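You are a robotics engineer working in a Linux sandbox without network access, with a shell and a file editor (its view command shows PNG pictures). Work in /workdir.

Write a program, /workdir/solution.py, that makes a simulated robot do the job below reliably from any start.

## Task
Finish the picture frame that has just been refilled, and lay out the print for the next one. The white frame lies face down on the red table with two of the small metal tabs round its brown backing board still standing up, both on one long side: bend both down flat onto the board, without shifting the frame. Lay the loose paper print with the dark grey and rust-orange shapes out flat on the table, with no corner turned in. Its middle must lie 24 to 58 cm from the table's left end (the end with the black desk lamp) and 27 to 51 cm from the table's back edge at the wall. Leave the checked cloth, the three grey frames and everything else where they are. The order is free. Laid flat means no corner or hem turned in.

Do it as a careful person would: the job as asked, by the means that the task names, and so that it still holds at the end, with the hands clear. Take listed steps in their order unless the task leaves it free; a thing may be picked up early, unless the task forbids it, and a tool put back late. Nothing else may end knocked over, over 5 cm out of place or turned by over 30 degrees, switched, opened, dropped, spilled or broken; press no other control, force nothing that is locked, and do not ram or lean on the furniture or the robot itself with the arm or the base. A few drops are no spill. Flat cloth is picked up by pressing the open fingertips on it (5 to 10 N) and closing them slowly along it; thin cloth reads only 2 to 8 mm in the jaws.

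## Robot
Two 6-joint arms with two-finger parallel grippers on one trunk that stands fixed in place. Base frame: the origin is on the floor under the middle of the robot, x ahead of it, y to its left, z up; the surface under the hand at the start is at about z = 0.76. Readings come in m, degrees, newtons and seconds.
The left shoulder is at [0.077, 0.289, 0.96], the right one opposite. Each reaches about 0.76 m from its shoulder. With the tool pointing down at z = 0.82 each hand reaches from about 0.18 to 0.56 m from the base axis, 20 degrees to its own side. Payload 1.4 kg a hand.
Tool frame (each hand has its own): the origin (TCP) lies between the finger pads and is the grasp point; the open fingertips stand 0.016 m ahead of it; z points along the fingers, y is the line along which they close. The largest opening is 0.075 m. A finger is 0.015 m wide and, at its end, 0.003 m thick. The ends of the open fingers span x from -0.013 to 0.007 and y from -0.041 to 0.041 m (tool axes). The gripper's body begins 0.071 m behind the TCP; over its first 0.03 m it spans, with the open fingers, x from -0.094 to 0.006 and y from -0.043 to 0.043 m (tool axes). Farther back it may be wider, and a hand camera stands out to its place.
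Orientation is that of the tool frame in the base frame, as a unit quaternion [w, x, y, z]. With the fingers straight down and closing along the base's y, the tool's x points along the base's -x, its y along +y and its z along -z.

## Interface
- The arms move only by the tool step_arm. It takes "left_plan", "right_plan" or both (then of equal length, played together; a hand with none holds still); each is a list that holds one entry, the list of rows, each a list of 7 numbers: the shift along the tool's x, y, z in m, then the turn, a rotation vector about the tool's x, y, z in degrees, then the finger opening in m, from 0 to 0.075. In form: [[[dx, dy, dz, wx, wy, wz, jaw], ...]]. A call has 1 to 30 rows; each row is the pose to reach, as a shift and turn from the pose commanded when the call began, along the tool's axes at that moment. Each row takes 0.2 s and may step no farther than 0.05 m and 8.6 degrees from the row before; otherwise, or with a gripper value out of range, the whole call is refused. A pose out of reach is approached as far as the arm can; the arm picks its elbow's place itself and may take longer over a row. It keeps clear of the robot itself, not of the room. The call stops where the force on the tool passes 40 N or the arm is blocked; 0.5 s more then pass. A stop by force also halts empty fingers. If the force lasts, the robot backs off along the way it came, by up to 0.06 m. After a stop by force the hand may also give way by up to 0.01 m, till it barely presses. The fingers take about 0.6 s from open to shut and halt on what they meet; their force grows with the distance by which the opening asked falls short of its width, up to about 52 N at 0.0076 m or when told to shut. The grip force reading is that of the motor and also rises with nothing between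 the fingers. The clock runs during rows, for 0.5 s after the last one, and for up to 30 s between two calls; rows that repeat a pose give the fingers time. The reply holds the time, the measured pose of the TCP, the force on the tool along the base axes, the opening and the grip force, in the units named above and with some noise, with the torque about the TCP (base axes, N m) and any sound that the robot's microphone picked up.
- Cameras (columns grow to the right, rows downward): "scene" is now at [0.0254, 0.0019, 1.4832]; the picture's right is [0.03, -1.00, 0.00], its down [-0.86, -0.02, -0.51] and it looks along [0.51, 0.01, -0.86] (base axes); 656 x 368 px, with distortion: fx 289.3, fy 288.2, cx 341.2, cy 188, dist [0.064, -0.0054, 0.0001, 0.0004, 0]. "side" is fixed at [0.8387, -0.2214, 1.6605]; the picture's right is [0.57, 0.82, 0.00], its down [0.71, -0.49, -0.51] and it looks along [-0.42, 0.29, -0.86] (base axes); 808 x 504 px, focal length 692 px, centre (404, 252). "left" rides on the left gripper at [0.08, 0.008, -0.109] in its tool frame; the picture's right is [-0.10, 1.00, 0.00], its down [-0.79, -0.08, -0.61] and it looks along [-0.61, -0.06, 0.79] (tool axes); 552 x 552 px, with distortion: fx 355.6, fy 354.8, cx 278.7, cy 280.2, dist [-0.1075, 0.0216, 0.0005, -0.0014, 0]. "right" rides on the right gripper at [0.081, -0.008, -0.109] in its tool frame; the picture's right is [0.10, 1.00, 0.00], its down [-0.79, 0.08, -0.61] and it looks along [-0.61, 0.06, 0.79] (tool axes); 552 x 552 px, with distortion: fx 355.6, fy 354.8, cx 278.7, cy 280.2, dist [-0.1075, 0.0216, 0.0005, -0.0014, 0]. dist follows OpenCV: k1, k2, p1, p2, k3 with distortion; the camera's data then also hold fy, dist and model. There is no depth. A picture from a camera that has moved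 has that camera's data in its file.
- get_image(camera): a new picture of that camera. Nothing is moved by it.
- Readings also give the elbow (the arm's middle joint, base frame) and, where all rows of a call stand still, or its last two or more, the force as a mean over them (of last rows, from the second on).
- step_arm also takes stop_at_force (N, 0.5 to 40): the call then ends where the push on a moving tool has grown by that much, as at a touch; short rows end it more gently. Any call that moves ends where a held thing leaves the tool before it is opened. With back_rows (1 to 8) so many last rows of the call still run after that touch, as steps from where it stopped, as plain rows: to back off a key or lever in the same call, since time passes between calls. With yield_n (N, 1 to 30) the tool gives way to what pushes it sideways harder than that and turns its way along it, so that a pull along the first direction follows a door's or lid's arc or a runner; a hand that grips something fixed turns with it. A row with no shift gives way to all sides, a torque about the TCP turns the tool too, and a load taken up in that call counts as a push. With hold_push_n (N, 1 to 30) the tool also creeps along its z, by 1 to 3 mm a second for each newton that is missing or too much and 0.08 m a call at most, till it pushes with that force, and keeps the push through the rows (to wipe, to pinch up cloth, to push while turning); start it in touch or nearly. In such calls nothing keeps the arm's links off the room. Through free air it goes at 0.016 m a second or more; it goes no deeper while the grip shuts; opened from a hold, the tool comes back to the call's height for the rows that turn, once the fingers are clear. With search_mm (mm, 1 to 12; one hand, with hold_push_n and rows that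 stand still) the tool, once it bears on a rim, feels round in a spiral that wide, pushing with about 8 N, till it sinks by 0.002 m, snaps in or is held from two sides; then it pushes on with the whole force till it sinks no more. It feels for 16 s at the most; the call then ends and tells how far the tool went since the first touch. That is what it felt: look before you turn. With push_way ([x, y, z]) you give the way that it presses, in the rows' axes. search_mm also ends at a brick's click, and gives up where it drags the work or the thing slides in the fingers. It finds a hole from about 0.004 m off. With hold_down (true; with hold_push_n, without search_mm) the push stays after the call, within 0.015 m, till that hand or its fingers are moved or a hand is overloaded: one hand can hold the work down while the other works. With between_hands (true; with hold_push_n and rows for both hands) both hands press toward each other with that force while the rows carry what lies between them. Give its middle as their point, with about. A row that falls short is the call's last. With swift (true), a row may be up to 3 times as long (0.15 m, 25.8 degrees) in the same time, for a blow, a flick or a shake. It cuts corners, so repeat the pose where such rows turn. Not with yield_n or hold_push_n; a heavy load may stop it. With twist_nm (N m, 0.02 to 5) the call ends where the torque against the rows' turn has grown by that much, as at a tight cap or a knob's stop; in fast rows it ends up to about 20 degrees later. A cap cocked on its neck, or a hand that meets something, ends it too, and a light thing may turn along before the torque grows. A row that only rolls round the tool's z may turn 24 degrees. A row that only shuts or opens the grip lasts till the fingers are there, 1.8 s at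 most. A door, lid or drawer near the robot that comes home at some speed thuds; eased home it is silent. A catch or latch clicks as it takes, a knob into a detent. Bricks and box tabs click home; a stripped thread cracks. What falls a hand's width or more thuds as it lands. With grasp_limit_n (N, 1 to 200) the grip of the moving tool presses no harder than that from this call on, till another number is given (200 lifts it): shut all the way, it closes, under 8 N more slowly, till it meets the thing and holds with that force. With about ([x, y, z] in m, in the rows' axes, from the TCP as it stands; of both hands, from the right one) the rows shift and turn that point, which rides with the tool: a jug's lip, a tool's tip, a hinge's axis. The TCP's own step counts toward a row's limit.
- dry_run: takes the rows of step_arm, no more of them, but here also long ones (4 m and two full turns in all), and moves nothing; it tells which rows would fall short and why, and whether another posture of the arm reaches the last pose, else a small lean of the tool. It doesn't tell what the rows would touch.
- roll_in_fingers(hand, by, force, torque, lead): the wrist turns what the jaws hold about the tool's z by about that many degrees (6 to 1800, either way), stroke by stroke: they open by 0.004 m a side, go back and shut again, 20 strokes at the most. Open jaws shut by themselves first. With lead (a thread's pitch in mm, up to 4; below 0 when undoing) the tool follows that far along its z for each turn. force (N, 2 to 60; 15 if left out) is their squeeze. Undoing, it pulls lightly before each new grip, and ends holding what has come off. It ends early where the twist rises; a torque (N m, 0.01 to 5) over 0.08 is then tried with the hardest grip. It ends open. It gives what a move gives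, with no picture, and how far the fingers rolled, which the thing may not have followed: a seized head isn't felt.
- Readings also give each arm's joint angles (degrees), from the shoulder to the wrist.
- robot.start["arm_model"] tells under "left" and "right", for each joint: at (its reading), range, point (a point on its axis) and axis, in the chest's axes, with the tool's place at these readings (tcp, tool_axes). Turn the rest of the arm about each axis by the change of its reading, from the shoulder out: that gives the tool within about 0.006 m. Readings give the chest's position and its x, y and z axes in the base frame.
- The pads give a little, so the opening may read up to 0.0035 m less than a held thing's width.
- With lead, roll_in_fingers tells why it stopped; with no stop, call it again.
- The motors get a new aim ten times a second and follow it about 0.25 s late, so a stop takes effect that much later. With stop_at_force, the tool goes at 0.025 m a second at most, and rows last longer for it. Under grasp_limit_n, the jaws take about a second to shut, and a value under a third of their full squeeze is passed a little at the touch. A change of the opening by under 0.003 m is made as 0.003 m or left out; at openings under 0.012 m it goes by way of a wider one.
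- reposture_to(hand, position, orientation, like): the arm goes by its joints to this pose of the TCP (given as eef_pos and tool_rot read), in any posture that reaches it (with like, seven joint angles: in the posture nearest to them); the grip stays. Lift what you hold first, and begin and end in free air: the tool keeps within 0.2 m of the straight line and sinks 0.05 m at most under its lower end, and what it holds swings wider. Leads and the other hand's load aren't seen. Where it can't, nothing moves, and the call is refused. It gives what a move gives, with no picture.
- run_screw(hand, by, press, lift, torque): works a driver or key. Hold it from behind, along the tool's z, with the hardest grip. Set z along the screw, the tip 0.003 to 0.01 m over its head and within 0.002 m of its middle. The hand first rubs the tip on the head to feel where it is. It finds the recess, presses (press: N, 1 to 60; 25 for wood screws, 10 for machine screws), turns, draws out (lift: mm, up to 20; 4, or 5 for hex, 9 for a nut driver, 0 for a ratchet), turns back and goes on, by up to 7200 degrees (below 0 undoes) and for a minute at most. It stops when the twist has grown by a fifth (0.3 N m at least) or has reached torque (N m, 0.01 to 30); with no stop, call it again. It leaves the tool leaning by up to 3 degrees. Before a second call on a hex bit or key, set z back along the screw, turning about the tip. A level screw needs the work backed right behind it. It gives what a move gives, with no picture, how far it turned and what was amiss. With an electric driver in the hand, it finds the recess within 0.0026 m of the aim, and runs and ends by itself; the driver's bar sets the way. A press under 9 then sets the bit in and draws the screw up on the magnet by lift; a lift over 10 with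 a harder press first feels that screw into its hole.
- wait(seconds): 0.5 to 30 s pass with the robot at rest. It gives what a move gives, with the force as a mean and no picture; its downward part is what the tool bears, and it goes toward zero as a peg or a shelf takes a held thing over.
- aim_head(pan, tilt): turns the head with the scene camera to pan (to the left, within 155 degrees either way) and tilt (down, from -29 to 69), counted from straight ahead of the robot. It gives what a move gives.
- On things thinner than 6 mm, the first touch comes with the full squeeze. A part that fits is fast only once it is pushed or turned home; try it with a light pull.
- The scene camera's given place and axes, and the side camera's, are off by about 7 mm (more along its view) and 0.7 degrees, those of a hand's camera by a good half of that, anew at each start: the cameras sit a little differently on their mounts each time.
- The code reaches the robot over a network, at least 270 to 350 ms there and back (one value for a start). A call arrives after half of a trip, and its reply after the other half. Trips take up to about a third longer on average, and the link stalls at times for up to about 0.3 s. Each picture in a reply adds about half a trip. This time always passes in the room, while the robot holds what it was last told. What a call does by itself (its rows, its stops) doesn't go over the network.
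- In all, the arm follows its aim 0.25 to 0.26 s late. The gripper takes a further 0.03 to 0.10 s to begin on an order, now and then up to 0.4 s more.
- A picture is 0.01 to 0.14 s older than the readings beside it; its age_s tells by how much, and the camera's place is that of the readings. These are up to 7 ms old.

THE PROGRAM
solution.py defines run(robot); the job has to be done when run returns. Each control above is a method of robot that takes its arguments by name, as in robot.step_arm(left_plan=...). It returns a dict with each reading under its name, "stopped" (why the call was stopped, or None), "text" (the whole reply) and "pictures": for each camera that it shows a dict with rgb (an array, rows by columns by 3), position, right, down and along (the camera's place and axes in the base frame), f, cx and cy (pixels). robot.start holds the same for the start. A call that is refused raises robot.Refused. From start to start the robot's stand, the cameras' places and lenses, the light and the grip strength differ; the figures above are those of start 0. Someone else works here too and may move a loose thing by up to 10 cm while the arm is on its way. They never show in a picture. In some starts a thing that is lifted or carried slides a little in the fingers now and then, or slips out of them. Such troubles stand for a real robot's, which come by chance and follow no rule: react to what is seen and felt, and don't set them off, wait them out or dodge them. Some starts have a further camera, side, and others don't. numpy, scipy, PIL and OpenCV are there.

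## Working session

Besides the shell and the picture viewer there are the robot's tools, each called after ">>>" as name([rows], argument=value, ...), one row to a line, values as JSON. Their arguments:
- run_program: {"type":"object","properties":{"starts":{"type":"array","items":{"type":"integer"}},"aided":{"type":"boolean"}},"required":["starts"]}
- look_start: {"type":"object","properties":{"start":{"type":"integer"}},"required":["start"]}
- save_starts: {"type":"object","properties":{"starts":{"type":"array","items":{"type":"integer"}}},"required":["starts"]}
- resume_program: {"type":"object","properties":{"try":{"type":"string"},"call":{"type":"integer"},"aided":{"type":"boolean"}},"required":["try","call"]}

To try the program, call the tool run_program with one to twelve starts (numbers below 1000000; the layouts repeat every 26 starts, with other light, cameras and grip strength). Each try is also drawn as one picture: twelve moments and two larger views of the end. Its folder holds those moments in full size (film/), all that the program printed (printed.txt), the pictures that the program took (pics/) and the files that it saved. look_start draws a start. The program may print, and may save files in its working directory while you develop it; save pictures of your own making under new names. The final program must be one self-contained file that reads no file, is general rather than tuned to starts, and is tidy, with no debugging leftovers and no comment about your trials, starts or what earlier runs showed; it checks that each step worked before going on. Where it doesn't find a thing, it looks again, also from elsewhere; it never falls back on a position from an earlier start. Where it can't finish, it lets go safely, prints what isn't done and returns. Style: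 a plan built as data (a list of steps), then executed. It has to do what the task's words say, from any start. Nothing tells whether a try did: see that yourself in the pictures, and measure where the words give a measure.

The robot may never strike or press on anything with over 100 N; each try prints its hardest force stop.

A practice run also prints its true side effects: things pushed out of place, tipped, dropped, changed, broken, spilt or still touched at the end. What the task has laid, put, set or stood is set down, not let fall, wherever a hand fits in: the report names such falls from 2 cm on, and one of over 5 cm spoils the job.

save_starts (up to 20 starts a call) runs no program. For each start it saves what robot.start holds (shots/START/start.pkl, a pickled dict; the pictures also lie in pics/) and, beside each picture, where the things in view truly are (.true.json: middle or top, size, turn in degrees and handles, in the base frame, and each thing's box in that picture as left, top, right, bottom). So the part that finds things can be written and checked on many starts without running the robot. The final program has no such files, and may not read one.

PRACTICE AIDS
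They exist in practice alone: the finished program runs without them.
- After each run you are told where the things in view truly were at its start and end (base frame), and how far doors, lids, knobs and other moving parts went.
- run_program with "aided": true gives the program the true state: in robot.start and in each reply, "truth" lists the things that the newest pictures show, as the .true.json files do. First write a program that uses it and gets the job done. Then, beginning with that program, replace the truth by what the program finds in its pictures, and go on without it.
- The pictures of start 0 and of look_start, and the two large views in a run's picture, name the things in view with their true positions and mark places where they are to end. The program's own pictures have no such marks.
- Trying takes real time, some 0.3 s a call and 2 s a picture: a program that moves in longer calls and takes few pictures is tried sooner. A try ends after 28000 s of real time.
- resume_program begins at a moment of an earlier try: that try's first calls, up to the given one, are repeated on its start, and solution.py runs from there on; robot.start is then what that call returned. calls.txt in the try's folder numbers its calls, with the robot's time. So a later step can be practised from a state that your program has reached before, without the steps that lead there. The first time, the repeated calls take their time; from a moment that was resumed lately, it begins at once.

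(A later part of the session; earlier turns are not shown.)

View /workdir/runs/048_start678455/film.png

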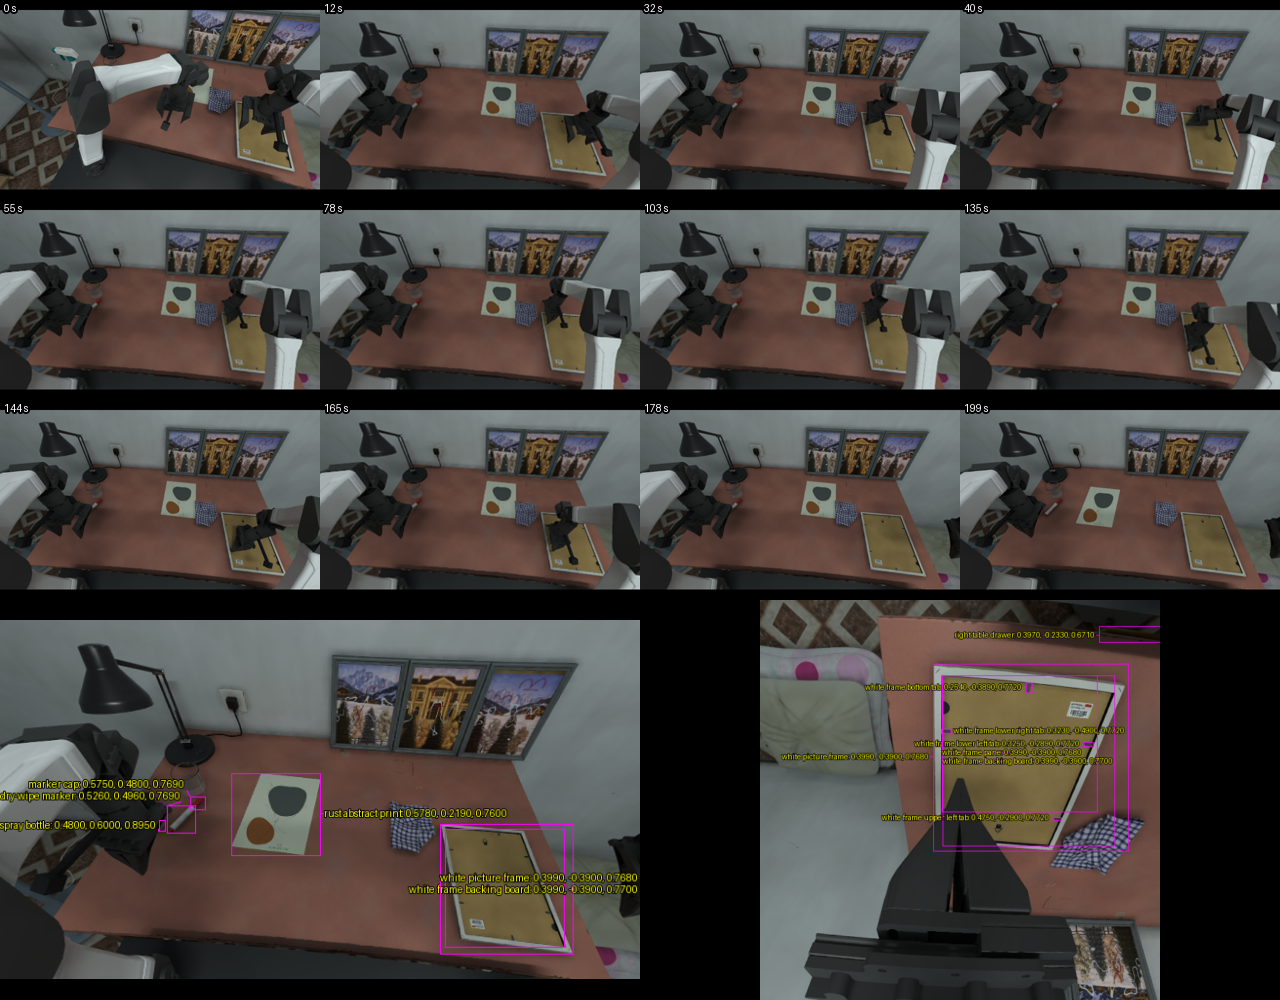

